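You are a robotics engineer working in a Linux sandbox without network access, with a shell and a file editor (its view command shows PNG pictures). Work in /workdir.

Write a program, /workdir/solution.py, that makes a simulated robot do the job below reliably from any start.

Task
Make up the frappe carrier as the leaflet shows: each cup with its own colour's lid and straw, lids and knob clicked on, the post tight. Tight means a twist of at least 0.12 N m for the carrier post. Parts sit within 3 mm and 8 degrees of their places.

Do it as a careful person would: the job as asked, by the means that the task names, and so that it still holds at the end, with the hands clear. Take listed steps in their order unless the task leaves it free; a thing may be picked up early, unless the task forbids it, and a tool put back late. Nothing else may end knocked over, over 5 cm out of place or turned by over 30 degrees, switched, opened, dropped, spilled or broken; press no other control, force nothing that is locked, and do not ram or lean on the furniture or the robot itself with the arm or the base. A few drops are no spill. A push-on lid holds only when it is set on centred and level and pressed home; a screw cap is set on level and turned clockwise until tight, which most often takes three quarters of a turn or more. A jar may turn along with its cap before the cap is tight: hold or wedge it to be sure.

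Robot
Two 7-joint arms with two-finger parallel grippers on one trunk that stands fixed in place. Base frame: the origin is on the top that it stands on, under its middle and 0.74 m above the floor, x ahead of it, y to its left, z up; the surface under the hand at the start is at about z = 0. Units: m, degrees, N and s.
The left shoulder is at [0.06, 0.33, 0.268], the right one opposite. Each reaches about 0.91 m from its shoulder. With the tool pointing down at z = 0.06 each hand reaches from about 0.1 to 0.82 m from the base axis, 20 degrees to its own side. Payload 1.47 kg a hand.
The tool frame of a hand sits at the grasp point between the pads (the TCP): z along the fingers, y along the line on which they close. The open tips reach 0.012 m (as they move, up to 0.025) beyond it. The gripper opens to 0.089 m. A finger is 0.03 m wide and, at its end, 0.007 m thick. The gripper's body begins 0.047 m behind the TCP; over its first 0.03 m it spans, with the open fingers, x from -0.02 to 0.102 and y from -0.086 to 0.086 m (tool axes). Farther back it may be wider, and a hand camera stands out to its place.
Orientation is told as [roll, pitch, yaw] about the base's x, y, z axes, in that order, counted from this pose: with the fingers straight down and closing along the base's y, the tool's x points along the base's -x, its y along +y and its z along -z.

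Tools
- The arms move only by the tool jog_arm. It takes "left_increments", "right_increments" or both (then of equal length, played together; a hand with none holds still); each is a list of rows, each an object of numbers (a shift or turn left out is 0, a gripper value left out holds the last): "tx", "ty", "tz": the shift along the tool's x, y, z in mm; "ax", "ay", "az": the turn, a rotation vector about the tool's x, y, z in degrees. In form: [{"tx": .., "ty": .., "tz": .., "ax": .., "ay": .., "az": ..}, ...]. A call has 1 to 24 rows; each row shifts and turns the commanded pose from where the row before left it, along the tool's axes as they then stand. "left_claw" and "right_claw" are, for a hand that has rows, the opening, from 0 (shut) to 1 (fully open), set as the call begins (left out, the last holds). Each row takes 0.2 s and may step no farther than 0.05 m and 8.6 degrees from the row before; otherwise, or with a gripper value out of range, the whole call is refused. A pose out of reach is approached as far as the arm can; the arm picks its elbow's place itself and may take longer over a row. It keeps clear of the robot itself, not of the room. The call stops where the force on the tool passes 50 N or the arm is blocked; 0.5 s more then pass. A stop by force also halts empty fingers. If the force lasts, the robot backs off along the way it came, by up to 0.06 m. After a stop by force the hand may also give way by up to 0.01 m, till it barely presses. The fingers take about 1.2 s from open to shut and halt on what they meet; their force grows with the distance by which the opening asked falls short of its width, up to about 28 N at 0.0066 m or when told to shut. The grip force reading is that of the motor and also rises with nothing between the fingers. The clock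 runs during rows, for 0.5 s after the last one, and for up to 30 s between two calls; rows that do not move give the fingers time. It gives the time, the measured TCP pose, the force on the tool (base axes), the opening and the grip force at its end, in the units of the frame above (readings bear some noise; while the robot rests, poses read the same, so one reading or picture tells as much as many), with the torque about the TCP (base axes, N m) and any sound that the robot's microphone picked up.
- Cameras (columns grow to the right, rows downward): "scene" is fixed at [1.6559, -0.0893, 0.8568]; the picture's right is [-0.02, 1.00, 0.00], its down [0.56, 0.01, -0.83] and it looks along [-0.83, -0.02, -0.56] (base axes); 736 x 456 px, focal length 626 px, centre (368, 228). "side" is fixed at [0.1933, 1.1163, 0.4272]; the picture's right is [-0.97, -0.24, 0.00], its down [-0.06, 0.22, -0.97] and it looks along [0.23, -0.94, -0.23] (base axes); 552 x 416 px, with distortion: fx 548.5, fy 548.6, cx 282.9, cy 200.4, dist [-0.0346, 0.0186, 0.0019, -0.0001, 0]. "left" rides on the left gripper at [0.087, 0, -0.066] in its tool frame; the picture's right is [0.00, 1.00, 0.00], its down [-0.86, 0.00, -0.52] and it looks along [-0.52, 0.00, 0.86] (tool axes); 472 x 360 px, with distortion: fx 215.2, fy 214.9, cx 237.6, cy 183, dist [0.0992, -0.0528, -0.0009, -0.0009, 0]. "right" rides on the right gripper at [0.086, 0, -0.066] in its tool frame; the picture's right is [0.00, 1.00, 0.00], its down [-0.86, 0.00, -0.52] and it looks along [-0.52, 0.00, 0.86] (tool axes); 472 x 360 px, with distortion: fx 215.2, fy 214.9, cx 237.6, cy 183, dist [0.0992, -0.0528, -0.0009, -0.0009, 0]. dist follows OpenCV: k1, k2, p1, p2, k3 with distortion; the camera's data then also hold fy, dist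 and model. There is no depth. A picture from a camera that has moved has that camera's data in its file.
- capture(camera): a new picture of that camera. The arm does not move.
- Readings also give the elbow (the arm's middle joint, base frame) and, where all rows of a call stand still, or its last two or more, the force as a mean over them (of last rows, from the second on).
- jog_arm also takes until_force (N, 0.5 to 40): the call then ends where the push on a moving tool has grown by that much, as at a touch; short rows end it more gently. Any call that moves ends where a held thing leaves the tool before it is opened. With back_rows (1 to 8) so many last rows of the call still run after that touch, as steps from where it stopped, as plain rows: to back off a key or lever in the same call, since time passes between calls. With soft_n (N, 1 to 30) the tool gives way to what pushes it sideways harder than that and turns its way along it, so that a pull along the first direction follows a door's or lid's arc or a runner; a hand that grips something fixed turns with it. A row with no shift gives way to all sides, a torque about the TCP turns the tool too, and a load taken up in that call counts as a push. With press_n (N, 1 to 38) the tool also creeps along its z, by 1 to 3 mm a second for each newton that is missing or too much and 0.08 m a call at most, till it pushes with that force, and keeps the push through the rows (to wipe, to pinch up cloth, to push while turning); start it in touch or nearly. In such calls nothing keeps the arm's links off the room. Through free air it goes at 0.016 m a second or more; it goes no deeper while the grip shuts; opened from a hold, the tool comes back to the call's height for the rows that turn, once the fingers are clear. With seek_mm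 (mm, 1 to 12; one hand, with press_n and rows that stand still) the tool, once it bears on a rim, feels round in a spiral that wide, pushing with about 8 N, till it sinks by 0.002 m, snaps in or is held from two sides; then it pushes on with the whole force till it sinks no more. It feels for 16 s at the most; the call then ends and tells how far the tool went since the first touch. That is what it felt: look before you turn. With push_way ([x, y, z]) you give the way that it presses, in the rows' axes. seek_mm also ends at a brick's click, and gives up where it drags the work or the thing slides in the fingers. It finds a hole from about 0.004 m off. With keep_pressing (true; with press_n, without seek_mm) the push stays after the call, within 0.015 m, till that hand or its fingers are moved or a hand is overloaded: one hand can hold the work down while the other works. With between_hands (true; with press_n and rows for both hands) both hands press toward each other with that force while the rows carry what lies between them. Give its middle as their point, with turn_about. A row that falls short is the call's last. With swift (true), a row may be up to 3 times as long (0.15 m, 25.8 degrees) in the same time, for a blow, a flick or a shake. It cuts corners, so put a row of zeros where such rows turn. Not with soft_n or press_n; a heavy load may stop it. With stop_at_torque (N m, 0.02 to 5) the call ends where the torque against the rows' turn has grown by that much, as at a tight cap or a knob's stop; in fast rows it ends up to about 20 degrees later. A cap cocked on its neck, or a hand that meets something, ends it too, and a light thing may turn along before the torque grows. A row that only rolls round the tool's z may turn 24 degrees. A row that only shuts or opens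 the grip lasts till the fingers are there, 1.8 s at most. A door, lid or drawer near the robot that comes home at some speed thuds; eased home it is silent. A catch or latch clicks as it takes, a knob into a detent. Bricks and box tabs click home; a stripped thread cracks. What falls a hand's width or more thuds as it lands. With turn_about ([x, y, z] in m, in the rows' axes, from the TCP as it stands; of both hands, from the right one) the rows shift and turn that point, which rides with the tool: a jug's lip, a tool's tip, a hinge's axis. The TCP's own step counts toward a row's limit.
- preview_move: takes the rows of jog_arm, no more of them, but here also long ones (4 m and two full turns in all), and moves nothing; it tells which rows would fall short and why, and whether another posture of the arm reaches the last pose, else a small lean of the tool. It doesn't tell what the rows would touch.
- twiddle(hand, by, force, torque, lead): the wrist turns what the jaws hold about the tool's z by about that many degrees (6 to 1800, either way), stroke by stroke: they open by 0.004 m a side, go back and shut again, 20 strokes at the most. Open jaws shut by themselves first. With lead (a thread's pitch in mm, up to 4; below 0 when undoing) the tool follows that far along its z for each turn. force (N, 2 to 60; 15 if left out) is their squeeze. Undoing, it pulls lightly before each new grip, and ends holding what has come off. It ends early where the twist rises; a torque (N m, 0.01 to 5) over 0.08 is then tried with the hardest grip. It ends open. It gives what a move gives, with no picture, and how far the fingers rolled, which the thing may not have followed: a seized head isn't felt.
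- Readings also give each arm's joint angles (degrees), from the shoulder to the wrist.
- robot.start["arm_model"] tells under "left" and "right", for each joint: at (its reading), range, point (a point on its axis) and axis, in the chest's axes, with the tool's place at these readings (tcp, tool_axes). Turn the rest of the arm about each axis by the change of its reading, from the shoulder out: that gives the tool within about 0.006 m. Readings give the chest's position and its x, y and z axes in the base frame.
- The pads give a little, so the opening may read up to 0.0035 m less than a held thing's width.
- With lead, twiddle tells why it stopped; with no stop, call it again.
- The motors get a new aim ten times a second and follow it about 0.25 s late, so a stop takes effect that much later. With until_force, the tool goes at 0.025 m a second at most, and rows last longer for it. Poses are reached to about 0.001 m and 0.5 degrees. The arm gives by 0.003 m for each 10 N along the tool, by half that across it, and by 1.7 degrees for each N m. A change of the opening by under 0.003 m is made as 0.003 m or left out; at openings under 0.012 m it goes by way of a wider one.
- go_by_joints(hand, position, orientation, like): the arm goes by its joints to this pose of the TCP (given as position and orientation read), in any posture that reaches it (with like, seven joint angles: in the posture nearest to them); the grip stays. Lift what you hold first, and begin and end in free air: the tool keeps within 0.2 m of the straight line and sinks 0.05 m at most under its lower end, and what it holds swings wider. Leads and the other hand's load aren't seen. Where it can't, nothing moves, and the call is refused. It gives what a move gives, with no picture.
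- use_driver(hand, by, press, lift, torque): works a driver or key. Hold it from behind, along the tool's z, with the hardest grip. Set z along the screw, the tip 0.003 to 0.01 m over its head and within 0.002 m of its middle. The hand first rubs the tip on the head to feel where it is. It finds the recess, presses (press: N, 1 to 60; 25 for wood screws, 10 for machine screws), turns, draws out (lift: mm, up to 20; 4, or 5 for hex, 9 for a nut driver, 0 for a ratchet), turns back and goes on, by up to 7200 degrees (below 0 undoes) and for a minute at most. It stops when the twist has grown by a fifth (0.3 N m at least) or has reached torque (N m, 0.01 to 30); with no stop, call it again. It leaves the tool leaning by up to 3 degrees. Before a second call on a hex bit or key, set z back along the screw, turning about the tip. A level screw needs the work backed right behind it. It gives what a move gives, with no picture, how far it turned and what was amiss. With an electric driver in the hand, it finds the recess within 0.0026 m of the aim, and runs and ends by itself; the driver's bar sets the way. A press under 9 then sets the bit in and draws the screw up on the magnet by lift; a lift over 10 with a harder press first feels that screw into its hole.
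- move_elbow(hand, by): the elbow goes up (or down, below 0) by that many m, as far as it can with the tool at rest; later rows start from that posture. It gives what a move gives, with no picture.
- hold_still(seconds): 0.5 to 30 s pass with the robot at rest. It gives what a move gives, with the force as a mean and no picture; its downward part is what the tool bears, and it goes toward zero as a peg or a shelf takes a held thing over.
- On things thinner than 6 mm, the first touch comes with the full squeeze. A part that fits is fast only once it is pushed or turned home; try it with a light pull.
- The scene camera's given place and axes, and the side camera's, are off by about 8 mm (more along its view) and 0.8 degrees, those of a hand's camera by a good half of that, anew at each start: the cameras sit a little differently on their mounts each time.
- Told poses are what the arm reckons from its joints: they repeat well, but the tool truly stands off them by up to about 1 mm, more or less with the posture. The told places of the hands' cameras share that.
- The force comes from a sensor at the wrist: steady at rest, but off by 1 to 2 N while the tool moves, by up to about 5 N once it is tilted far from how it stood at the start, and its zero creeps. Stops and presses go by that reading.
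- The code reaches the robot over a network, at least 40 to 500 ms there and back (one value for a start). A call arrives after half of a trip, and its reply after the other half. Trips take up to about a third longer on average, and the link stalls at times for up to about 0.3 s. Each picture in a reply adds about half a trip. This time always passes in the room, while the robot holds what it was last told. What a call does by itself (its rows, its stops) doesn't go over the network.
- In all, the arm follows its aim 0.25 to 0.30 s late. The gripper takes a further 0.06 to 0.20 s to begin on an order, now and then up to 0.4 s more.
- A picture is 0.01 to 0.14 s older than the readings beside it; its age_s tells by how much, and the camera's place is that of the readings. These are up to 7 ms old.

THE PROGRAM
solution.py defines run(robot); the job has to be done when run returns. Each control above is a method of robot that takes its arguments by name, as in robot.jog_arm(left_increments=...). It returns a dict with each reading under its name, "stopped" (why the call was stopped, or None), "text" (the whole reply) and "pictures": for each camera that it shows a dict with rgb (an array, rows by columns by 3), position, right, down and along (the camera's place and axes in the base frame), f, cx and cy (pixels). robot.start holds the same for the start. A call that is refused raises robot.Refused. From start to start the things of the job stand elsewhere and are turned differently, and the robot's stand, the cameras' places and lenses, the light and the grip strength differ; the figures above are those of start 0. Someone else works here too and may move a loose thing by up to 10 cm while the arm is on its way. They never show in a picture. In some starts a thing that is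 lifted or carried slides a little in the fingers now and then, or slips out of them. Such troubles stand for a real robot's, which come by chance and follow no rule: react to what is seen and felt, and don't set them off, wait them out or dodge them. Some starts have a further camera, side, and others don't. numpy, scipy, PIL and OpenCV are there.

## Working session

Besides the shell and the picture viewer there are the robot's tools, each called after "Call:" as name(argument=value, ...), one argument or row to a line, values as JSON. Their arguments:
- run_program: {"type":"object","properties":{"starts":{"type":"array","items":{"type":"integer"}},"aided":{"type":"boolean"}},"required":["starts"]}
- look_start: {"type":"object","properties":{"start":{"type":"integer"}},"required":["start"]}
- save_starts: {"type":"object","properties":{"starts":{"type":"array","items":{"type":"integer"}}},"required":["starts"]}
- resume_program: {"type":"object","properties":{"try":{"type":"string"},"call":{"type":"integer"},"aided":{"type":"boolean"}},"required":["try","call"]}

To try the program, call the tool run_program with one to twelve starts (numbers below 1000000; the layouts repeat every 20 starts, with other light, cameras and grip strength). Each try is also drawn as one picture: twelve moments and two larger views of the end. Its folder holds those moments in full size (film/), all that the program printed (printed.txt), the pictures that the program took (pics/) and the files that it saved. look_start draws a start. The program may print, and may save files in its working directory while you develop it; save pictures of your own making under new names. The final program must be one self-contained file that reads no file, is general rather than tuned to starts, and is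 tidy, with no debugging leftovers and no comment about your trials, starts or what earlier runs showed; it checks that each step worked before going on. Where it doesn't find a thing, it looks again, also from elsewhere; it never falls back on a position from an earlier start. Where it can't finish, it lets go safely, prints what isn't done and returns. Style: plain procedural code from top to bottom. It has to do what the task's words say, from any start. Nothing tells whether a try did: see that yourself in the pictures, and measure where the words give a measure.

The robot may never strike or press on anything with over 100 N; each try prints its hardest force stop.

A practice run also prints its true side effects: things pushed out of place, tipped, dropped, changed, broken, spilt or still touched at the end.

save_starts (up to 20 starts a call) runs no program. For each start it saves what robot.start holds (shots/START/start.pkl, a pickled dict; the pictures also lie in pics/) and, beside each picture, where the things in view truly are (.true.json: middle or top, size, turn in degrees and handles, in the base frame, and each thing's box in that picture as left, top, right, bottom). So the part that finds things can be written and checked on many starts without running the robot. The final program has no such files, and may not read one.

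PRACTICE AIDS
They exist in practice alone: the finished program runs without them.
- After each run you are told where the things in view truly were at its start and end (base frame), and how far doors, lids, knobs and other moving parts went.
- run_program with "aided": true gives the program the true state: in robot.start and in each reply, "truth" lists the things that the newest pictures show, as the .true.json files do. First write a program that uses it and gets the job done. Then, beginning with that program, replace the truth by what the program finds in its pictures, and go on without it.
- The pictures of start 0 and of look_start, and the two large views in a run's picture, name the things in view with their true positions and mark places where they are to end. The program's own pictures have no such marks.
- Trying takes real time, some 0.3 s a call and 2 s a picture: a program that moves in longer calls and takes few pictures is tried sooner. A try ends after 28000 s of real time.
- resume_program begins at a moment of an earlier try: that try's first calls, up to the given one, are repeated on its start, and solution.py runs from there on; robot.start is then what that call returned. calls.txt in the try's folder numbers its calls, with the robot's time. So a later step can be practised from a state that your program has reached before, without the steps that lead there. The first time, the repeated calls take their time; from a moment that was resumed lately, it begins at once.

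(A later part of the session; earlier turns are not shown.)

Call:
run_program(
  starts=[128,129,130,131,132,133,134,135,136,137,138,139],
  aided=true,
)

```text
start 128: the program ran to its end; ended at 2408 s after 960 calls; force stops 0; side effects: none; picture: runs/023_start128/film.png
truly, at the start (base frame, m): red frappe cup middle [0.65, -0.34, 0.058], turned 154.0 degrees; red drinking straw middle [0.235, 0.054, 0.085], turned 135.0 degrees; blue frappe cup middle [0.501, -0.364, 0.058], turned 94.0 degrees; blue drinking straw middle [0.185, 0.105, 0.085], turned 135.0 degrees; yellow frappe cup middle [0.38, -0.34, 0.026], turned 141.0 degrees; yellow drinking straw middle [0.261, 0.029, 0.085], turned 135.0 degrees; green frappe cup middle [0.61, -0.411, 0.058], turned 135.0 degrees; green drinking straw middle [0.21, 0.08, 0.085], turned 135.0 degrees; milk portion pot middle [0.577, -0.006, 0.022], turned -63.0 degrees; milk portion pot middle [0.146, 0.029, 0.022], turned -32.0 degrees; milk portion pot middle [0.42, 0.078, 0.022], turned 153.0 degrees; milk portion pot middle [0.317, 0.161, 0.022], turned 74.0 degrees; coffee tin middle [0.308, 0.088, 0.042], turned 135.0 degrees; sugar tin middle [0.333, 0.023, 0.042], turned 0.0 degrees; carrier post middle [0.265, -0.074, 0.089], turned 135.0 degrees; carrying knob middle [0.209, 0.004, 0.025], turned -40.0 degrees
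truly, at the end (base frame, m): red frappe cup middle [0.47, -0.201, 0.066], turned 68.0 degrees; red drinking straw middle [0.471, -0.202, 0.095], turned 27.0 degrees; blue frappe cup middle [0.406, -0.136, 0.066], turned -131.0 degrees; blue drinking straw middle [0.406, -0.135, 0.095], turned 140.0 degrees; yellow frappe cup middle [0.532, -0.138, 0.066], turned -150.0 degrees; yellow drinking straw middle [0.531, -0.139, 0.095], turned 96.0 degrees; green frappe cup middle [0.467, -0.074, 0.066], turned -94.0 degrees; green drinking straw middle [0.467, -0.075, 0.095], turned 149.0 degrees; milk portion pot middle [0.587, -0.176, 0.03], turned -71.0 degrees; milk portion pot middle [0.351, -0.097, 0.03], turned -72.0 degrees; milk portion pot middle [0.43, -0.017, 0.03], turned 144.0 degrees; milk portion pot middle [0.51, -0.256, 0.03], turned 62.0 degrees; coffee tin middle [0.55, -0.216, 0.05], turned -167.0 degrees; sugar tin middle [0.391, -0.058, 0.05], turned 29.0 degrees; carrier post middle [0.469, -0.137, 0.109], turned 141.0 degrees; carrying knob middle [0.469, -0.137, 0.195], turned -132.0 degrees
yellow cup: what the fingers held doesn't look like the yellow cup
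All parts are in place.

start 129: the program ran to its end; ended at 1821 s after 729 calls; force stops 0; side effects: none; picture: runs/023_start129/film.png
truly, at the start (base frame, m): red frappe cup middle [0.603, -0.061, 0.058], turned -179.0 degrees; red drinking straw middle [0.2, 0.09, 0.085], turned 135.0 degrees; blue frappe cup middle [0.471, -0.331, 0.058], turned 30.0 degrees; blue drinking straw middle [0.149, 0.141, 0.085], turned 135.0 degrees; yellow frappe cup middle [0.381, -0.25, 0.058], turned 131.0 degrees; yellow drinking straw middle [0.226, 0.064, 0.085], turned 135.0 degrees; green frappe cup middle [0.574, -0.376, 0.058], turned 135.0 degrees; green drinking straw middle [0.175, 0.115, 0.085], turned 135.0 degrees; milk portion pot middle [0.183, 0.185, 0.022], turned -114.0 degrees; milk portion pot middle [0.071, 0.116, 0.022], turned -98.0 degrees; milk portion pot middle [0.513, 0.057, 0.022], turned -154.0 degrees; milk portion pot middle [0.111, 0.042, 0.022], turned -81.0 degrees; coffee tin middle [0.272, 0.124, 0.042], turned 135.0 degrees; sugar tin middle [0.354, 0.067, 0.042], turned 63.0 degrees; carrier post middle [0.23, -0.039, 0.089], turned 135.0 degrees; carrying knob middle [0.253, 0.023, 0.025], turned 74.0 degrees
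truly, at the end (base frame, m): red frappe cup middle [0.435, -0.168, 0.066], turned 91.0 degrees; red drinking straw middle [0.435, -0.169, 0.095], turned 158.0 degrees; blue frappe cup middle [0.372, -0.101, 0.066], turned 168.0 degrees; blue drinking straw middle [0.373, -0.102, 0.095], turned 79.0 degrees; yellow frappe cup middle [0.499, -0.105, 0.066], turned 139.0 degrees; yellow drinking straw middle [0.648, -0.295, 0.012], turned 153.0 degrees; green frappe cup middle [0.435, -0.039, 0.066], turned -147.0 degrees; green drinking straw middle [0.436, -0.039, 0.095], turned 123.0 degrees; milk portion pot middle [0.398, 0.015, 0.03], turned -164.0 degrees; milk portion pot middle [0.317, -0.062, 0.03], turned -97.0 degrees; milk portion pot middle [0.552, -0.146, 0.03], turned -162.0 degrees; milk portion pot middle [0.474, -0.223, 0.03], turned -64.0 degrees; coffee tin middle [0.514, -0.183, 0.05], turned 124.0 degrees; sugar tin middle [0.357, -0.023, 0.05], turned 71.0 degrees; carrier post middle [0.435, -0.104, 0.109], turned 134.0 degrees; carrying knob middle [0.435, -0.104, 0.195], turned 91.0 degrees
yellow straw: the arm was stopped: it fell short
yellow straw: the arm was stopped: it fell short
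yellow straw: the arm was stopped: it fell short
yellow straw: the arm was stopped: it fell short
yellow straw: the arm was stopped: it fell short
yellow straw: the arm was stopped: it fell short
FAILED yellow straw
All parts are in place.

start 130: the program ran to its end; ended at 2360 s after 856 calls; force stops 0; side effects: none; picture: runs/023_start130/film.png
truly, at the start (base frame, m): red frappe cup middle [0.653, -0.293, 0.058], turned -127.0 degrees; red drinking straw middle [0.2, 0.09, 0.085], turned 135.0 degrees; blue frappe cup middle [0.528, -0.307, 0.058], turned 55.0 degrees; blue drinking straw middle [0.149, 0.141, 0.085], turned 135.0 degrees; yellow frappe cup middle [0.341, -0.317, 0.026], turned 136.0 degrees; yellow drinking straw middle [0.226, 0.064, 0.085], turned 135.0 degrees; green frappe cup middle [0.491, -0.457, 0.026], turned 137.0 degrees; green drinking straw middle [0.175, 0.115, 0.085], turned 135.0 degrees; milk portion pot middle [0.313, -0.172, 0.022], turned -150.0 degrees; milk portion pot middle [0.257, 0.244, 0.022], turned -151.0 degrees; milk portion pot middle [0.346, 0.158, 0.022], turned 99.0 degrees; milk portion pot middle [0.105, 0.047, 0.022], turned -139.0 degrees; coffee tin middle [0.259, 0.095, 0.042], turned 109.0 degrees; sugar tin middle [0.28, 0.021, 0.042], turned -134.0 degrees; carrier post middle [0.23, -0.039, 0.089], turned 135.0 degrees; carrying knob middle [0.185, -0.003, 0.025], turned 3.0 degrees
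truly, at the end (base frame, m): red frappe cup middle [0.436, -0.168, 0.066], turned 144.0 degrees; red drinking straw middle [0.435, -0.168, 0.095], turned -71.0 degrees; blue frappe cup middle [0.372, -0.101, 0.066], turned -124.0 degrees; blue drinking straw middle [0.372, -0.102, 0.095], turned 73.0 degrees; yellow frappe cup middle [0.499, -0.105, 0.066], turned 81.0 degrees; yellow drinking straw middle [0.498, -0.105, 0.095], turned -34.0 degrees; green frappe cup middle [0.434, -0.039, 0.066], turned -56.0 degrees; green drinking straw middle [0.434, -0.039, 0.095], turned 117.0 degrees; milk portion pot middle [0.475, -0.221, 0.03], turned -71.0 degrees; milk portion pot middle [0.394, 0.015, 0.03], turned -147.0 degrees; milk portion pot middle [0.554, -0.142, 0.03], turned 99.0 degrees; milk portion pot middle [0.315, -0.064, 0.03], turned 83.0 degrees; coffee tin middle [0.514, -0.183, 0.05], turned 122.0 degrees; sugar tin middle [0.355, -0.025, 0.05], turned -62.0 degrees; carrier post middle [0.434, -0.103, 0.109], turned 134.0 degrees; carrying knob middle [0.434, -0.103, 0.195], turned 20.0 degrees
coffee tin: the coffee tin is nowhere to be seen
yellow cup: the arm was stopped: it fell short
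All parts are in place.

start 131: the program ran to its end; ended at 2020 s after 805 calls; force stops 0; side effects: none; picture: runs/023_start131/film.png
truly, at the start (base frame, m): red frappe cup middle [0.61, -0.281, 0.058], turned 135.0 degrees; red drinking straw middle [0.235, 0.054, 0.085], turned 135.0 degrees; blue frappe cup middle [0.444, -0.301, 0.058], turned 84.0 degrees; blue drinking straw middle [0.185, 0.105, 0.085], turned 135.0 degrees; yellow frappe cup middle [0.665, -0.353, 0.058], turned -113.0 degrees; yellow drinking straw middle [0.261, 0.029, 0.085], turned 135.0 degrees; green frappe cup middle [0.598, -0.416, 0.058], turned 102.0 degrees; green drinking straw middle [0.21, 0.08, 0.085], turned 135.0 degrees; milk portion pot middle [0.302, -0.162, 0.022], turned -155.0 degrees; milk portion pot middle [0.233, 0.115, 0.022], turned 163.0 degrees; milk portion pot middle [0.114, 0.111, 0.022], turned -123.0 degrees; milk portion pot middle [0.41, 0.085, 0.022], turned 0.0 degrees; coffee tin middle [0.339, 0.057, 0.042], turned 164.0 degrees; sugar tin middle [0.219, -0.043, 0.042], turned 88.0 degrees; carrier post middle [0.265, -0.074, 0.089], turned 135.0 degrees; carrying knob middle [0.305, -0.007, 0.025], turned 75.0 degrees
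truly, at the end (base frame, m): red frappe cup middle [0.471, -0.2, 0.066], turned 63.0 degrees; red drinking straw middle [0.47, -0.2, 0.095], turned -27.0 degrees; blue frappe cup middle [0.406, -0.135, 0.066], turned -168.0 degrees; blue drinking straw middle [0.407, -0.135, 0.095], turned 167.0 degrees; yellow frappe cup middle [0.534, -0.139, 0.066], turned -129.0 degrees; yellow drinking straw middle [0.534, -0.139, 0.095], turned 97.0 degrees; green frappe cup middle [0.469, -0.074, 0.066], turned -157.0 degrees; green drinking straw middle [0.468, -0.074, 0.095], turned 107.0 degrees; milk portion pot middle [0.51, -0.256, 0.03], turned -159.0 degrees; milk portion pot middle [0.432, -0.017, 0.03], turned -57.0 degrees; milk portion pot middle [0.353, -0.096, 0.03], turned -168.0 degrees; milk portion pot middle [0.589, -0.178, 0.03], turned 26.0 degrees; coffee tin middle [0.549, -0.217, 0.05], turned 88.0 degrees; sugar tin middle [0.393, -0.057, 0.05], turned 176.0 degrees; carrier post middle [0.471, -0.137, 0.109], turned 138.0 degrees; carrying knob middle [0.471, -0.137, 0.195], turned 111.0 degrees
All parts are in place.

start 132: the program ran to its end; ended at 2674 s after 1023 calls; force stops 0; side effects: none; picture: runs/023_start132/film.png
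truly, at the start (base frame, m): red frappe cup middle [0.668, -0.08, 0.058], turned 64.0 degrees; red drinking straw middle [0.271, 0.09, 0.085], turned 135.0 degrees; blue frappe cup middle [0.617, -0.268, 0.058], turned -52.0 degrees; blue drinking straw middle [0.22, 0.141, 0.085], turned 135.0 degrees; yellow frappe cup middle [0.692, -0.183, 0.058], turned 62.0 degrees; yellow drinking straw middle [0.296, 0.064, 0.085], turned 135.0 degrees; green frappe cup middle [0.554, -0.458, 0.026], turned -38.0 degrees; green drinking straw middle [0.245, 0.115, 0.085], turned 135.0 degrees; milk portion pot middle [0.531, 0.086, 0.022], turned -26.0 degrees; milk portion pot middle [0.441, 0.187, 0.022], turned 88.0 degrees; milk portion pot middle [0.176, 0.091, 0.022], turned -55.0 degrees; milk portion pot middle [0.339, 0.188, 0.022], turned 43.0 degrees; coffee tin middle [0.349, 0.115, 0.042], turned 172.0 degrees; sugar tin middle [0.271, 0.029, 0.042], turned -66.0 degrees; carrier post middle [0.301, -0.039, 0.089], turned 135.0 degrees; carrying knob middle [0.343, -0.015, 0.025], turned -144.0 degrees
truly, at the end (base frame, m): red frappe cup middle [0.507, -0.164, 0.066], turned 20.0 degrees; red drinking straw middle [0.39, 0.055, 0.012], turned -4.0 degrees; blue frappe cup middle [0.154, -0.263, 0.027], turned 21.0 degrees; blue drinking straw middle [0.22, 0.141, 0.085], turned 135.0 degrees; yellow frappe cup middle [0.571, -0.103, 0.066], turned -14.0 degrees; yellow drinking straw middle [0.628, -0.259, 0.012], turned -83.0 degrees; green frappe cup middle [0.507, -0.036, 0.066], turned 90.0 degrees; green drinking straw middle [0.507, -0.037, 0.095], turned -105.0 degrees; milk portion pot middle [0.624, -0.143, 0.03], turned -73.0 degrees;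 milk portion pot middle [0.469, 0.02, 0.03], turned -117.0 degrees; milk portion pot middle [0.387, -0.059, 0.03], turned -96.0 degrees; milk portion pot middle [0.544, -0.219, 0.03], turned 140.0 degrees; coffee tin middle [0.584, -0.181, 0.05], turned 64.0 degrees; sugar tin middle [0.428, -0.02, 0.05], turned 58.0 degrees; carrier post middle [0.506, -0.1, 0.109], turned 136.0 degrees; carrying knob middle [0.506, -0.1, 0.195], turned -116.0 degrees
milk pot 4: what the fingers held doesn't look like the milk pot 4
green cup: the arm was stopped: it fell short
FAILED red straw
yellow straw: the arm was stopped: it fell short
The yellow straw did not go in; trying again.
yellow straw: the arm was stopped: it fell short
yellow straw: the arm was stopped: it fell short
yellow straw: the arm was stopped: it fell short
yellow straw: the arm was stopped: it fell short
yellow straw: the arm was stopped: it fell short
FAILED yellow straw
Stopping: dev time cap
Not done: blue straw

start 133: the program ran to its end; ended at 2672 s after 1039 calls; force stops 0; side effects: none; picture: runs/023_start133/film.png
truly, at the start (base frame, m): red frappe cup middle [0.645, -0.246, 0.058], turned 135.0 degrees; red drinking straw middle [0.271, 0.09, 0.085], turned 135.0 degrees; blue frappe cup middle [0.474, -0.348, 0.047], turned -68.0 degrees; blue drinking straw middle [0.22, 0.141, 0.085], turned 135.0 degrees; yellow frappe cup middle [0.71, -0.311, 0.058], turned 135.0 degrees; yellow drinking straw middle [0.296, 0.064, 0.085], turned 135.0 degrees; green frappe cup middle [0.566, -0.436, 0.05], turned 126.0 degrees; green drinking straw middle [0.245, 0.115, 0.085], turned 135.0 degrees; milk portion pot middle [0.529, 0.092, 0.022], turned -179.0 degrees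; milk portion pot middle [0.296, 0.134, 0.022], turned -116.0 degrees; milk portion pot middle [0.35, 0.321, 0.018], turned -63.0 degrees; milk portion pot middle [0.246, 0.168, 0.022], turned 125.0 degrees; coffee tin middle [0.246, 0.0, 0.042], turned 4.0 degrees; sugar tin middle [0.437, 0.093, 0.042], turned -114.0 degrees; carrier post middle [0.301, -0.039, 0.089], turned 135.0 degrees; carrying knob middle [0.343, 0.018, 0.025], turned -129.0 degrees
truly, at the end (base frame, m): red frappe cup middle [0.534, -0.174, 0.066], turned 27.0 degrees; red drinking straw middle [0.533, -0.174, 0.095], turned -1.0 degrees; blue frappe cup middle [0.474, -0.106, 0.066], turned -49.0 degrees; blue drinking straw middle [0.474, -0.106, 0.095], turned -147.0 degrees; yellow frappe cup middle [0.601, -0.116, 0.066], turned -98.0 degrees; yellow drinking straw middle [0.535, -0.131, 0.079], turned 36.0 degrees; green frappe cup middle [0.54, -0.047, 0.066], turned -139.0 degrees; green drinking straw middle [0.54, -0.046, 0.095], turned 105.0 degrees; milk portion pot middle [0.653, -0.158, 0.03], turned -164.0 degrees; milk portion pot middle [0.569, -0.232, 0.03], turned -131.0 degrees; milk portion pot middle [0.505, 0.01, 0.03], turned -151.0 degrees; milk portion pot middle [0.421, -0.063, 0.03], turned 111.0 degrees; coffee tin middle [0.612, -0.195, 0.05], turned 163.0 degrees; sugar tin middle [0.463, -0.028, 0.05], turned -127.0 degrees; carrier post middle [0.537, -0.111, 0.109], turned 136.0 degrees; carrying knob middle [0.537, -0.111, 0.195], turned -108.0 degrees
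coffee tin: the arm was stopped: it fell short
yellow cup: the arm was stopped: it fell short
green cup: the arm was stopped: it fell short
yellow straw: there is no way to take the yellow straw
yellow straw: there is no way to take the yellow straw
FAILED yellow straw
All parts are in place.

start 134: the program ran to its end; ended at 2475 s after 1022 calls; force stops 0; side effects: none; picture: runs/023_start134/film.png
truly, at the start (base frame, m): red frappe cup middle [0.622, -0.356, 0.058], turned -37.0 degrees; red drinking straw middle [0.271, 0.09, 0.085], turned 135.0 degrees; blue frappe cup middle [0.54, -0.328, 0.058], turned 35.0 degrees; blue drinking straw middle [0.22, 0.141, 0.085], turned 135.0 degrees; yellow frappe cup middle [0.668, -0.281, 0.058], turned -64.0 degrees; yellow drinking straw middle [0.296, 0.064, 0.085], turned 135.0 degrees; green frappe cup middle [0.461, -0.262, 0.058], turned -113.0 degrees; green drinking straw middle [0.245, 0.115, 0.085], turned 135.0 degrees; milk portion pot middle [0.328, 0.226, 0.022], turned -144.0 degrees; milk portion pot middle [0.318, -0.107, 0.022], turned 70.0 degrees; milk portion pot middle [0.498, 0.146, 0.022], turned -50.0 degrees; milk portion pot middle [0.18, 0.11, 0.022], turned -151.0 degrees; coffee tin middle [0.343, 0.039, 0.042], turned 133.0 degrees; sugar tin middle [0.396, 0.064, 0.042], turned 135.0 degrees; carrier post middle [0.301, -0.039, 0.089], turned 135.0 degrees; carrying knob middle [0.257, -0.011, 0.025], turned -141.0 degrees
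truly, at the end (base frame, m): red frappe cup middle [0.509, -0.164, 0.066], turned -174.0 degrees; red drinking straw middle [0.356, 0.168, 0.012], turned 29.0 degrees; blue frappe cup middle [0.445, -0.1, 0.066], turned -146.0 degrees; blue drinking straw middle [0.444, -0.1, 0.095], turned 154.0 degrees; yellow frappe cup middle [0.571, -0.101, 0.066], turned -95.0 degrees; yellow drinking straw middle [0.571, -0.101, 0.095], turned 100.0 degrees; green frappe cup middle [0.506, -0.038, 0.066], turned -28.0 degrees; green drinking straw middle [0.63, -0.308, 0.012], turned 152.0 degrees; milk portion pot middle [0.468, 0.017, 0.03], turned 169.0 degrees; milk portion pot middle [0.548, -0.219, 0.03], turned 69.0 degrees; milk portion pot middle [0.626, -0.14, 0.03], turned -56.0 degrees; milk portion pot middle [0.388, -0.062, 0.03], turned -150.0 degrees; coffee tin middle [0.587, -0.18, 0.05], turned 136.0 degrees; sugar tin middle [0.427, -0.024, 0.05], turned 129.0 degrees; carrier post middle [0.507, -0.101, 0.109], turned 141.0 degrees; carrying knob middle [0.507, -0.101, 0.195], turned -129.0 degrees
The red straw did not go in; trying again.
The red straw did not go in; trying again.
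The red straw did not go in; trying again.
red straw: there is no free spot for the red straw
The red straw did not go in; trying again.
The red straw did not go in; trying again.
The red straw did not go in; trying again.
red straw: there is no free spot for the red straw
The red straw did not go in; trying again.
The red straw did not go in; trying again.
The red straw did not go in; trying again.
red straw: there is no free spot for the red straw
The red straw did not go in; trying again.
The red straw did not go in; trying again.
The red straw did not go in; trying again.
red straw: there is no free spot for the red straw
The red straw did not go in; trying again.
The red straw did not go in; trying again.
The red straw did not go in; trying again.
red straw: there is no free spot for the red straw
The red straw did not go in; trying again.
The red straw did not go in; trying again.
The red straw did not go in; trying again.
red straw: there is no free spot for the red straw
FAILED red straw
green straw: the arm was stopped: it fell short
green straw: the arm was stopped: it fell short
green straw: the arm was stopped: it fell short
green straw: the arm was stopped: it fell short
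green straw: the arm was stopped: it fell short
green straw: the arm was stopped: it fell short
FAILED green straw
red straw: the arm was stopped: it fell short
red straw: the arm was stopped: it fell short
red straw: the arm was stopped: it fell short
red straw: the arm was stopped: it fell short
red straw: the arm was stopped: it fell short
red straw: the arm was stopped: it fell short
red straw: the arm was stopped: it fell short
FAILED red straw
All parts are in place.

start 135: the program ran to its end; ended at 2027 s after 750 calls; force stops 0; side effects: none; picture: runs/023_start135/film.png
truly, at the start (base frame, m): red frappe cup middle [0.701, -0.173, 0.058], turned 155.0 degrees; red drinking straw middle [0.271, 0.09, 0.085], turned 135.0 degrees; blue frappe cup middle [0.471, -0.344, 0.025], turned 137.0 degrees; blue drinking straw middle [0.22, 0.141, 0.085], turned 135.0 degrees; yellow frappe cup middle [0.697, -0.294, 0.058], turned 133.0 degrees; yellow drinking straw middle [0.296, 0.064, 0.085], turned 135.0 degrees; green frappe cup middle [0.605, -0.378, 0.058], turned -94.0 degrees; green drinking straw middle [0.245, 0.115, 0.085], turned 135.0 degrees; milk portion pot middle [0.508, 0.16, 0.018], turned 61.0 degrees; milk portion pot middle [0.453, 0.125, 0.022], turned 105.0 degrees; milk portion pot middle [0.209, 0.086, 0.022], turned -168.0 degrees; milk portion pot middle [0.359, 0.31, 0.018], turned 14.0 degrees; coffee tin middle [0.343, 0.124, 0.042], turned 135.0 degrees; sugar tin middle [0.323, 0.029, 0.042], turned -35.0 degrees; carrier post middle [0.301, -0.039, 0.089], turned 135.0 degrees; carrying knob middle [0.394, 0.09, 0.025], turned 58.0 degrees
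truly, at the end (base frame, m): red frappe cup middle [0.508, -0.164, 0.066], turned 11.0 degrees; red drinking straw middle [0.507, -0.164, 0.095], turned -56.0 degrees; blue frappe cup middle [0.442, -0.099, 0.066], turned 136.0 degrees; blue drinking straw middle [0.441, -0.098, 0.095], turned 136.0 degrees; yellow frappe cup middle [0.571, -0.103, 0.066], turned 73.0 degrees; yellow drinking straw middle [0.572, -0.103, 0.095], turned 109.0 degrees; green frappe cup middle [0.507, -0.037, 0.066], turned -6.0 degrees; green drinking straw middle [0.506, -0.038, 0.095], turned 49.0 degrees; milk portion pot middle [0.624, -0.142, 0.03], turned 171.0 degrees; milk portion pot middle [0.544, -0.22, 0.03], turned 108.0 degrees; milk portion pot middle [0.388, -0.058, 0.03], turned 89.0 degrees; milk portion pot middle [0.469, 0.018, 0.03], turned -58.0 degrees; coffee tin middle [0.585, -0.181, 0.05], turned 137.0 degrees; sugar tin middle [0.429, -0.02, 0.05], turned 42.0 degrees; carrier post middle [0.506, -0.101, 0.109], turned 136.0 degrees; carrying knob middle [0.506, -0.101, 0.195], turned 69.0 degrees
All parts are in place.

start 136: the program ran to its end; ended at 2605 s after 920 calls; force stops 0; side effects: none; picture: runs/023_start136/film.png
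truly, at the start (base frame, m): red frappe cup middle [0.72, -0.158, 0.058], turned -117.0 degrees; red drinking straw middle [0.271, 0.09, 0.085], turned 135.0 degrees; blue frappe cup middle [0.549, -0.349, 0.058], turned -24.0 degrees; blue drinking straw middle [0.22, 0.141, 0.085], turned 135.0 degrees; yellow frappe cup middle [0.486, -0.274, 0.058], turned -180.0 degrees; yellow drinking straw middle [0.296, 0.064, 0.085], turned 135.0 degrees; green frappe cup middle [0.724, -0.311, 0.058], turned 44.0 degrees; green drinking straw middle [0.245, 0.115, 0.085], turned 135.0 degrees; milk portion pot middle [0.315, 0.235, 0.022], turned 20.0 degrees; milk portion pot middle [0.235, 0.068, 0.022], turned -80.0 degrees; milk portion pot middle [0.287, 0.161, 0.022], turned -142.0 degrees; milk portion pot middle [0.165, 0.136, 0.022], turned -45.0 degrees; coffee tin middle [0.343, 0.124, 0.042], turned 135.0 degrees; sugar tin middle [0.396, 0.064, 0.042], turned 135.0 degrees; carrier post middle [0.301, -0.039, 0.089], turned 135.0 degrees; carrying knob middle [0.33, 0.018, 0.025], turned 165.0 degrees
truly, at the end (base frame, m): red frappe cup middle [0.507, -0.165, 0.066], turned -130.0 degrees; red drinking straw middle [0.507, -0.165, 0.095], turned 80.0 degrees; blue frappe cup middle [0.441, -0.1, 0.066], turned 122.0 degrees; blue drinking straw middle [0.441, -0.1, 0.095], turned 87.0 degrees; yellow frappe cup middle [0.568, -0.103, 0.066], turned -175.0 degrees; yellow drinking straw middle [0.438, -0.055, 0.032], turned 67.0 degrees; green frappe cup middle [0.504, -0.038, 0.066], turned -135.0 degrees; green drinking straw middle [0.503, -0.039, 0.095], turned -176.0 degrees; milk portion pot middle [0.624, -0.141, 0.03], turned 16.0 degrees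; milk portion pot middle [0.544, -0.22, 0.03], turned 72.0 degrees; milk portion pot middle [0.467, 0.018, 0.03], turned 154.0 degrees; milk portion pot middle [0.387, -0.061, 0.03], turned -163.0 degrees; coffee tin middle [0.585, -0.181, 0.05], turned 37.0 degrees; sugar tin middle [0.426, -0.022, 0.05], turned 130.0 degrees; carrier post middle [0.505, -0.102, 0.109], turned 140.0 degrees; carrying knob middle [0.505, -0.102, 0.195], turned 152.0 degrees
coffee tin: the arm was stopped: it fell short
FAILED yellow straw
All parts are in place.

start 137: the program ran to its end; ended at 2406 s after 842 calls; force stops 0; side effects: none; picture: runs/023_start137/film.png
truly, at the start (base frame, m): red frappe cup middle [0.659, -0.335, 0.058], turned 62.0 degrees; red drinking straw middle [0.235, 0.054, 0.085], turned 135.0 degrees; blue frappe cup middle [0.492, -0.363, 0.058], turned 32.0 degrees; blue drinking straw middle [0.185, 0.105, 0.085], turned 135.0 degrees; yellow frappe cup middle [0.636, -0.109, 0.058], turned -117.0 degrees; yellow drinking straw middle [0.261, 0.029, 0.085], turned 135.0 degrees; green frappe cup middle [0.598, -0.386, 0.058], turned 55.0 degrees; green drinking straw middle [0.21, 0.08, 0.085], turned 135.0 degrees; milk portion pot middle [0.383, -0.239, 0.022], turned 171.0 degrees; milk portion pot middle [0.433, 0.165, 0.018], turned 12.0 degrees; milk portion pot middle [0.27, 0.15, 0.022], turned -173.0 degrees; milk portion pot middle [0.511, 0.02, 0.022], turned -100.0 degrees; coffee tin middle [0.308, 0.088, 0.042], turned 135.0 degrees; sugar tin middle [0.324, -0.011, 0.042], turned 124.0 degrees; carrier post middle [0.265, -0.074, 0.089], turned 135.0 degrees; carrying knob middle [0.219, -0.028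, 0.025], turned 135.0 degrees
truly, at the end (base frame, m): red frappe cup middle [0.473, -0.2, 0.066], turned 9.0 degrees; red drinking straw middle [0.236, 0.055, 0.085], turned 135.0 degrees; blue frappe cup middle [0.408, -0.137, 0.066], turned 50.0 degrees; blue drinking straw middle [0.399, -0.104, 0.103], turned 87.0 degrees; yellow frappe cup middle [0.534, -0.137, 0.066], turned -104.0 degrees; yellow drinking straw middle [0.535, -0.138, 0.095], turned 114.0 degrees; green frappe cup middle [0.469, -0.074, 0.066], turned 117.0 degrees; green drinking straw middle [0.469, -0.074, 0.095], turned 106.0 degrees; milk portion pot middle [0.592, -0.176, 0.03], turned 74.0 degrees; milk portion pot middle [0.433, 0.165, 0.018], turned 11.0 degrees; milk portion pot middle [0.352, -0.098, 0.03], turned 173.0 degrees; milk portion pot middle [0.431, -0.018, 0.03], turned -97.0 degrees; coffee tin middle [0.552, -0.215, 0.05], turned 123.0 degrees; sugar tin middle [0.392, -0.06, 0.05], turned 152.0 degrees; carrier post middle [0.472, -0.137, 0.109], turned 139.0 degrees; carrying knob middle [0.472, -0.137, 0.195], turned 138.0 degrees
milk pot 4: the fingers did not close on the milk pot 4
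milk pot 4: the fingers did not close on the milk pot 4
milk pot 4: the fingers did not close on the milk pot 4
milk pot 4: there is no way to take the milk pot 4
milk pot 4: the fingers did not close on the milk pot 4
milk pot 4: the fingers did not close on the milk pot 4
milk pot 4: the fingers did not close on the milk pot 4
FAILED milk pot 4
FAILED red lid
milk pot 4: there is no way to take the milk pot 4
milk pot 4: there is no way to take the milk pot 4
FAILED milk pot 4
FAILED red straw
All parts are in place.

start 138: the program ran to its end; ended at 2605 s after 933 calls; force stops 0; side effects: frappe straw green on the floor; picture: runs/023_start138/film.png
truly, at the start (base frame, m): red frappe cup middle [0.595, -0.206, 0.058], turned -50.0 degrees; red drinking straw middle [0.2, 0.09, 0.085], turned 135.0 degrees; blue frappe cup middle [0.438, -0.374, 0.038], turned 150.0 degrees; blue drinking straw middle [0.149, 0.141, 0.085], turned 135.0 degrees; yellow frappe cup middle [0.595, -0.329, 0.058], turned 136.0 degrees; yellow drinking straw middle [0.226, 0.064, 0.085], turned 135.0 degrees; green frappe cup middle [0.531, -0.39, 0.058], turned -11.0 degrees; green drinking straw middle [0.175, 0.115, 0.085], turned 135.0 degrees; milk portion pot middle [0.385, 0.147, 0.022], turned -51.0 degrees; milk portion pot middle [0.22, -0.087, 0.022], turned 48.0 degrees; milk portion pot middle [0.32, 0.25, 0.022], turned -176.0 degrees; milk portion pot middle [0.199, 0.175, 0.022], turned -126.0 degrees; coffee tin middle [0.31, 0.125, 0.042], turned -176.0 degrees; sugar tin middle [0.173, 0.028, 0.042], turned 88.0 degrees; carrier post middle [0.23, -0.039, 0.089], turned 135.0 degrees; carrying knob middle [0.268, 0.045, 0.025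], turned -124.0 degrees
truly, at the end (base frame, m): red frappe cup middle [0.437, -0.167, 0.066], turned -147.0 degrees; red drinking straw middle [0.436, -0.167, 0.095], turned 97.0 degrees; blue frappe cup middle [0.37, -0.101, 0.066], turned -53.0 degrees; blue drinking straw middle [0.37, -0.1, 0.095], turned -63.0 degrees; yellow frappe cup middle [0.497, -0.104, 0.066], turned 137.0 degrees; yellow drinking straw middle [0.498, -0.104, 0.095], turned 57.0 degrees; green frappe cup middle [0.434, -0.038, 0.066], turned 77.0 degrees; green drinking straw middle [0.574, 0.346, -0.736], turned -74.0 degrees; milk portion pot middle [0.553, -0.141, 0.03], turned -30.0 degrees; milk portion pot middle [0.474, -0.222, 0.03], turned 37.0 degrees; milk portion pot middle [0.395, 0.017, 0.03], turned 177.0 degrees; milk portion pot middle [0.317, -0.062, 0.03], turned -118.0 degrees; coffee tin middle [0.513, -0.181, 0.05], turned 144.0 degrees; sugar tin middle [0.356, -0.023, 0.05], turned -4.0 degrees; carrier post middle [0.435, -0.102, 0.109], turned 150.0 degrees; carrying knob middle [0.435, -0.102, 0.195], turned -109.0 degrees
milk pot 1: the fingers did not close on the milk pot 1
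green straw: the green straw is nowhere to be seen
green straw: the green straw is nowhere to be seen
green straw: the green straw is nowhere to be seen
FAILED green straw
All parts are in place.

start 139: the program ran to its end; ended at 1879 s after 766 calls; force stops 0; side effects: none; picture: runs/023_start139/film.png
truly, at the start (base frame, m): red frappe cup middle [0.57, -0.269, 0.058], turned -141.0 degrees; red drinking straw middle [0.2, 0.09, 0.085], turned 135.0 degrees; blue frappe cup middle [0.446, -0.39, 0.052], turned 84.0 degrees; blue drinking straw middle [0.149, 0.141, 0.085], turned 135.0 degrees; yellow frappe cup middle [0.665, -0.3, 0.058], turned 119.0 degrees; yellow drinking straw middle [0.226, 0.064, 0.085], turned 135.0 degrees; green frappe cup middle [0.574, -0.376, 0.058], turned 135.0 degrees; green drinking straw middle [0.175, 0.115, 0.085], turned 135.0 degrees; milk portion pot middle [0.37, 0.187, 0.022], turned -152.0 degrees; milk portion pot middle [0.276, 0.166, 0.022], turned 137.0 degrees; milk portion pot middle [0.157, 0.066, 0.022], turned -99.0 degrees; milk portion pot middle [0.195, 0.192, 0.022], turned 84.0 degrees; coffee tin middle [0.309, 0.06, 0.042], turned 111.0 degrees; sugar tin middle [0.267, -0.001, 0.042], turned -90.0 degrees; carrier post middle [0.23, -0.039, 0.089], turned 135.0 degrees; carrying knob middle [0.184, 0.007, 0.025], turned 135.0 degrees
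truly, at the end (base frame, m): red frappe cup middle [0.436, -0.165, 0.066], turned 133.0 degrees; red drinking straw middle [0.436, -0.165, 0.095], turned 112.0 degrees; blue frappe cup middle [0.371, -0.098, 0.066], turned -174.0 degrees; blue drinking straw middle [0.371, -0.098, 0.095], turned 94.0 degrees; yellow frappe cup middle [0.5, -0.102, 0.066], turned 97.0 degrees; yellow drinking straw middle [0.646, -0.291, 0.012], turned 154.0 degrees; green frappe cup middle [0.434, -0.038, 0.066], turned -150.0 degrees; green drinking straw middle [0.434, -0.038, 0.095], turned 123.0 degrees; milk portion pot middle [0.553, -0.141, 0.03], turned -154.0 degrees; milk portion pot middle [0.397, 0.018, 0.03], turned 101.0 degrees; milk portion pot middle [0.317, -0.059, 0.03], turned -49.0 degrees; milk portion pot middle [0.474, -0.22, 0.03], turned 62.0 degrees; coffee tin middle [0.514, -0.181, 0.05], turned 102.0 degrees; sugar tin middle [0.358, -0.021, 0.05], turned -8.0 degrees; carrier post middle [0.435, -0.101, 0.109], turned 137.0 degrees; carrying knob middle [0.435, -0.101, 0.195], turned 153.0 degrees
The yellow straw did not go in; trying again.
The yellow straw did not go in; trying again.
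The yellow straw did not go in; trying again.
yellow straw: the arm was stopped: it fell short
yellow straw: the arm was stopped: it fell short
yellow straw: the arm was stopped: it fell short
yellow straw: the arm was stopped: it fell short
yellow straw: the arm was stopped: it fell short
yellow straw: the arm was stopped: it fell short
FAILED yellow straw
All parts are in place.
```

```bash
cd /workdir; cp tmp/final_v1.py solution.py; python3 tmp/T.py 023 | cut -c1-700; cat L K
```

```text
start128 END cpu 561 real 5732 rss 229 | post@31:152st1 knob@54:75st1 pot1@91:62st1 pot2@118:33st1 pot3@136:36st1 pot4@154:39st1 sugartin@173:68st2 coffeetin@207:185sit3 redcup@283:37st1 yellowcup@302:425sit7 greencup@462:188sist3 bluecup@533:68st1 redlid@563:84st1 yellowlid@597:71st1 greenlid@627:85st2 bluelid@668:78st1 redstraw@699:194sit3 yellowstraw@779:59st1 greenstraw@805:158sit2 bluestraw@872:229sit3
start129 END cpu 378 real 4334 rss 223 | post@32:149st1 knob@53:52st1 pot1@78:62st1 pot2@104:132st2 pot3@159:115sit2 pot4@208:40st1 sugartin@227:72st2 coffeetin@260:39st1 redcup@279:41st1 yellowcup@299:68st1 greencup@326:43st1 bluecup@345:73st1 redlid@375:53st1 yellowlid@400:46st1 greenlid@421:111st2 bluelid@473:108st2 redstraw@520:135sit2 **yellowstraw@573:256sit3 greenstraw@675:54st1 bluestraw@699:80st1
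start130 END cpu 553 real 5503 rss 231 | post@32:151st1 knob@53:92st1 pot1@92:39st1 pot2@110:173sit2 pot3@177:45st1 pot4@197:38st1 sugartin@215:40st1 coffeetin@233:410sist3 redcup@364:43st1 yellowcup@383:162st2 greencup@444:232sit3 bluecup@528:45st1 redlid@547:57st1 yellowlid@572:76st1 greenlid@601:75st1 bluelid@631:80st1 redstraw@661:214sit3 yellowstraw@743:144sit2 greenstraw@799:59st1 bluestraw@823:91st1
start131 END cpu 458 real 4990 rss 230 | post@31:149st1 knob@54:63st1 pot1@88:43st1 pot2@108:64st1 pot3@137:106sit2 pot4@183:417sit5 sugartin@342:36st1 coffeetin@360:39st1 redcup@379:37st1 yellowcup@397:36st1 greencup@415:40st1 bluecup@434:171sit2 redlid@506:52st1 yellowlid@530:45st1 greenlid@551:48st1 bluelid@573:125sit2 redstraw@622:189sit3 yellowstraw@697:54st1 greenstraw@720:51st1 bluestraw@742:174sit2
start132 END cpu 549 real 6143 rss 229 | post@31:152st1 knob@53:107st1 pot1@111:38st1 pot2@129:188sit3 pot3@204:50st1 pot4@226:181sst3 sugartin@296:86st1 coffeetin@328:145st2 redcup@383:40st1 yellowcup@402:44st1 greencup@421:165sit2 bluecup@483:209sist3 redlid@561:81st1 yellowlid@592:52st1 greenlid@614:128sit2 bluelid@665:109st2 **redstraw@711:142sit2 pot3@762:261sit4 **yellowstraw@860:259sit2 greenstraw@963:150sit2
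start133 END cpu 671 real 6287 rss 234 | post@31:148st1 knob@53:63st1 pot1@87:34st1 pot2@105:35st1 pot3@123:36st1 pot4@142:73st1 sugartin@175:138sit2 coffeetin@230:357sit5 redcup@363:36st1 yellowcup@381:283sit4 greencup@494:81st1 bluecup@533:108st2 redlid@582:134sit2 yellowlid@637:46st1 greenlid@659:48st1 bluelid@681:85st2 redstraw@719:184sit3 **yellowstraw@797:420sit3 greenstraw@924:121sit2 bluestraw@973:157sit2
start134 END cpu 512 real 6162 rss 228 | post@31:148st1 knob@53:58st1 pot1@82:55st1 pot2@107:61st1 pot3@135:43st1 pot4@156:34st1 sugartin@174:30st1 coffeetin@192:34st1 redcup@210:110sit2 yellowcup@256:37st1 greencup@274:66st1 bluecup@301:185sit3 redlid@375:49st1 yellowlid@398:74st1 greenlid@428:86st2 bluelid@473:60st1 **redstraw@498:546sit2 yellowstraw@729:44st1 **greenstraw@749:193sit2 bluestraw@833:167sit2 **redstraw@901:314st2
start135 END cpu 444 real 4793 rss 226 | post@31:153st1 knob@53:89st1 pot1@90:51st1 pot2@110:39st1 pot3@128:83st1 pot4@161:68st1 sugartin@188:49st1 coffeetin@209:145sit2 redcup@263:46st1 yellowcup@282:45st1 greencup@301:46st1 bluecup@320:207sit3 redlid@397:57st1 yellowlid@422:50st1 greenlid@444:161sit3 bluelid@510:59st1 redstraw@534:155sit2 yellowstraw@590:54st1 greenstraw@610:136sit2 bluestraw@661:248sit3
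start136 END cpu 551 real 6019 rss 227 | post@31:157st1 knob@53:62st1 pot1@79:40st1 pot2@97:129sst2 pot3@145:43st1 pot4@164:215sit3 sugartin@247:44st1 coffeetin@267:482sist6 redcup@429:48st1 yellowcup@449:72st1 greencup@475:135sit2 bluecup@523:75st1 redlid@549:62st1 yellowlid@573:61st1 greenlid@596:99st2 bluelid@638:56st1 redstraw@660:139sit2 **yellowstraw@711:172siit3 pot2@770:50st1 greenstraw@789:209sit3 bluestraw@862:165sit2
start137 END cpu 1519 real 6607 rss 231 | post@31:187st1 knob@65:75st1 pot1@100:36st1 pot2@118:39st1 pot3@137:43st1 **pot4@157:522st7 sugartin@327:41st1 coffeetin@348:40st1 redcup@366:40st1 yellowcup@384:36st1 greencup@402:42st1 bluecup@421:70st1 **redlid@447:90sit1 **pot4@479:429sit4 yellowcup@587:134st1 bluecup@637:56st1 yellowlid@664:52st1 greenlid@688:48st1 bluelid@710:75st1 yellowstraw@741:130sit2 greenstraw@791:54st1 bluestraw@814:80sit1
start138 END cpu 619 real 5938 rss 231 | post@32:185st1 knob@64:144st2 pot1@124:140st2 pot2@176:67st1 pot3@203:66st1 pot4@229:233sit4 sugartin@320:46st1 coffeetin@340:40st1 redcup@358:41st1 yellowcup@377:39st1 greencup@395:64sit1 bluecup@419:263sst4 redlid@515:53st1 yellowlid@538:47st1 greenlid@559:82st1 bluelid@591:131sst2 redstraw@638:53st1 yellowstraw@660:207sit3 **greenstraw@742:361sit3 bluestraw@843:252sist3
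start139 END cpu 383 real 4528 rss 229 | post@32:147st1 knob@53:162sit2 pot1@122:36st1 pot2@140:112sst2 pot3@188:36st1 pot4@206:131st2 sugartin@261:38st1 coffeetin@279:38st1 redcup@298:39st1 yellowcup@317:43st1 greencup@337:42st1 bluecup@356:66st1 redlid@386:57st1 yellowlid@411:116sst2 greenlid@458:46st1 bluelid@480:52st1 redstraw@504:52st1 **yellowstraw@526:359sit3 greenstraw@678:53st1 bluestraw@702:167sit2
('cup', False) n 37 failed 0 mean 56s
('cup', True) n 13 failed 0 mean 203s
('knob', False) n 11 failed 0 mean 80s
('knob', True) n 1 failed 0 mean 162s
('lid', False) n 41 failed 0 mean 66s
('lid', True) n 7 failed 1 mean 126s
('post', False) n 12 failed 0 mean 157s
('pot', False) n 39 failed 1 mean 66s
('pot', True) n 12 failed 1 mean 213s
('straw', False) n 14 failed 1 mean 77s
('straw', True) n 33 failed 9 mean 206s
('tin', False) n 18 failed 0 mean 51s
('tin', True) n 6 failed 0 mean 286s
#!/bin/bash
# L run from to : compact log
awk -v a=${2:-0} -v b=${3:-99999} '$1+0>=a && $1+0<=b' /workdir/runs/$1/log.txt | grep -v "= adopt\|= find" | sed -e 's/(right hand)//; s/; the commanded.*//; s/the force on the tool //; s/changed by as much as was asked/touch/; s/stopped in //; s/right_claw/claw/; s/jog_arm/j/; s/until_force/uf/; s/true tilt/tt/; s/, /,/g; s/  */ /g; s/ q \[[^]]*\]//' | cut -c1-${W:-190}
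#!/bin/bash
# K run from to : only results
W=400 ./L $1 $2 $3 | grep -v "look_at\|> j\|> move\|> go_by\| = measure_carrier\|= recover\|= line_up\|= put_in\|= seek\|= give_up\|^[0-9 .]*\(study\|take\|recover\|line_up\|put_in\|lower\|feel_for_seat\|seek\|give_up\) \?[a-z 0-9]*$\|= take None\|= lower\|= set_down" | sed -e 's/ cpu .*//; s/^ *\([0-9]*\) [0-9.]* /\1 /; s/milk //g; s/\(0\.[0-9][0-9][0-9]\)[0-9]/\1/g; s/measure_/m_/; s/ \]/]/g; s/\[ /[/g' | cut -c1-${W:-170}
```

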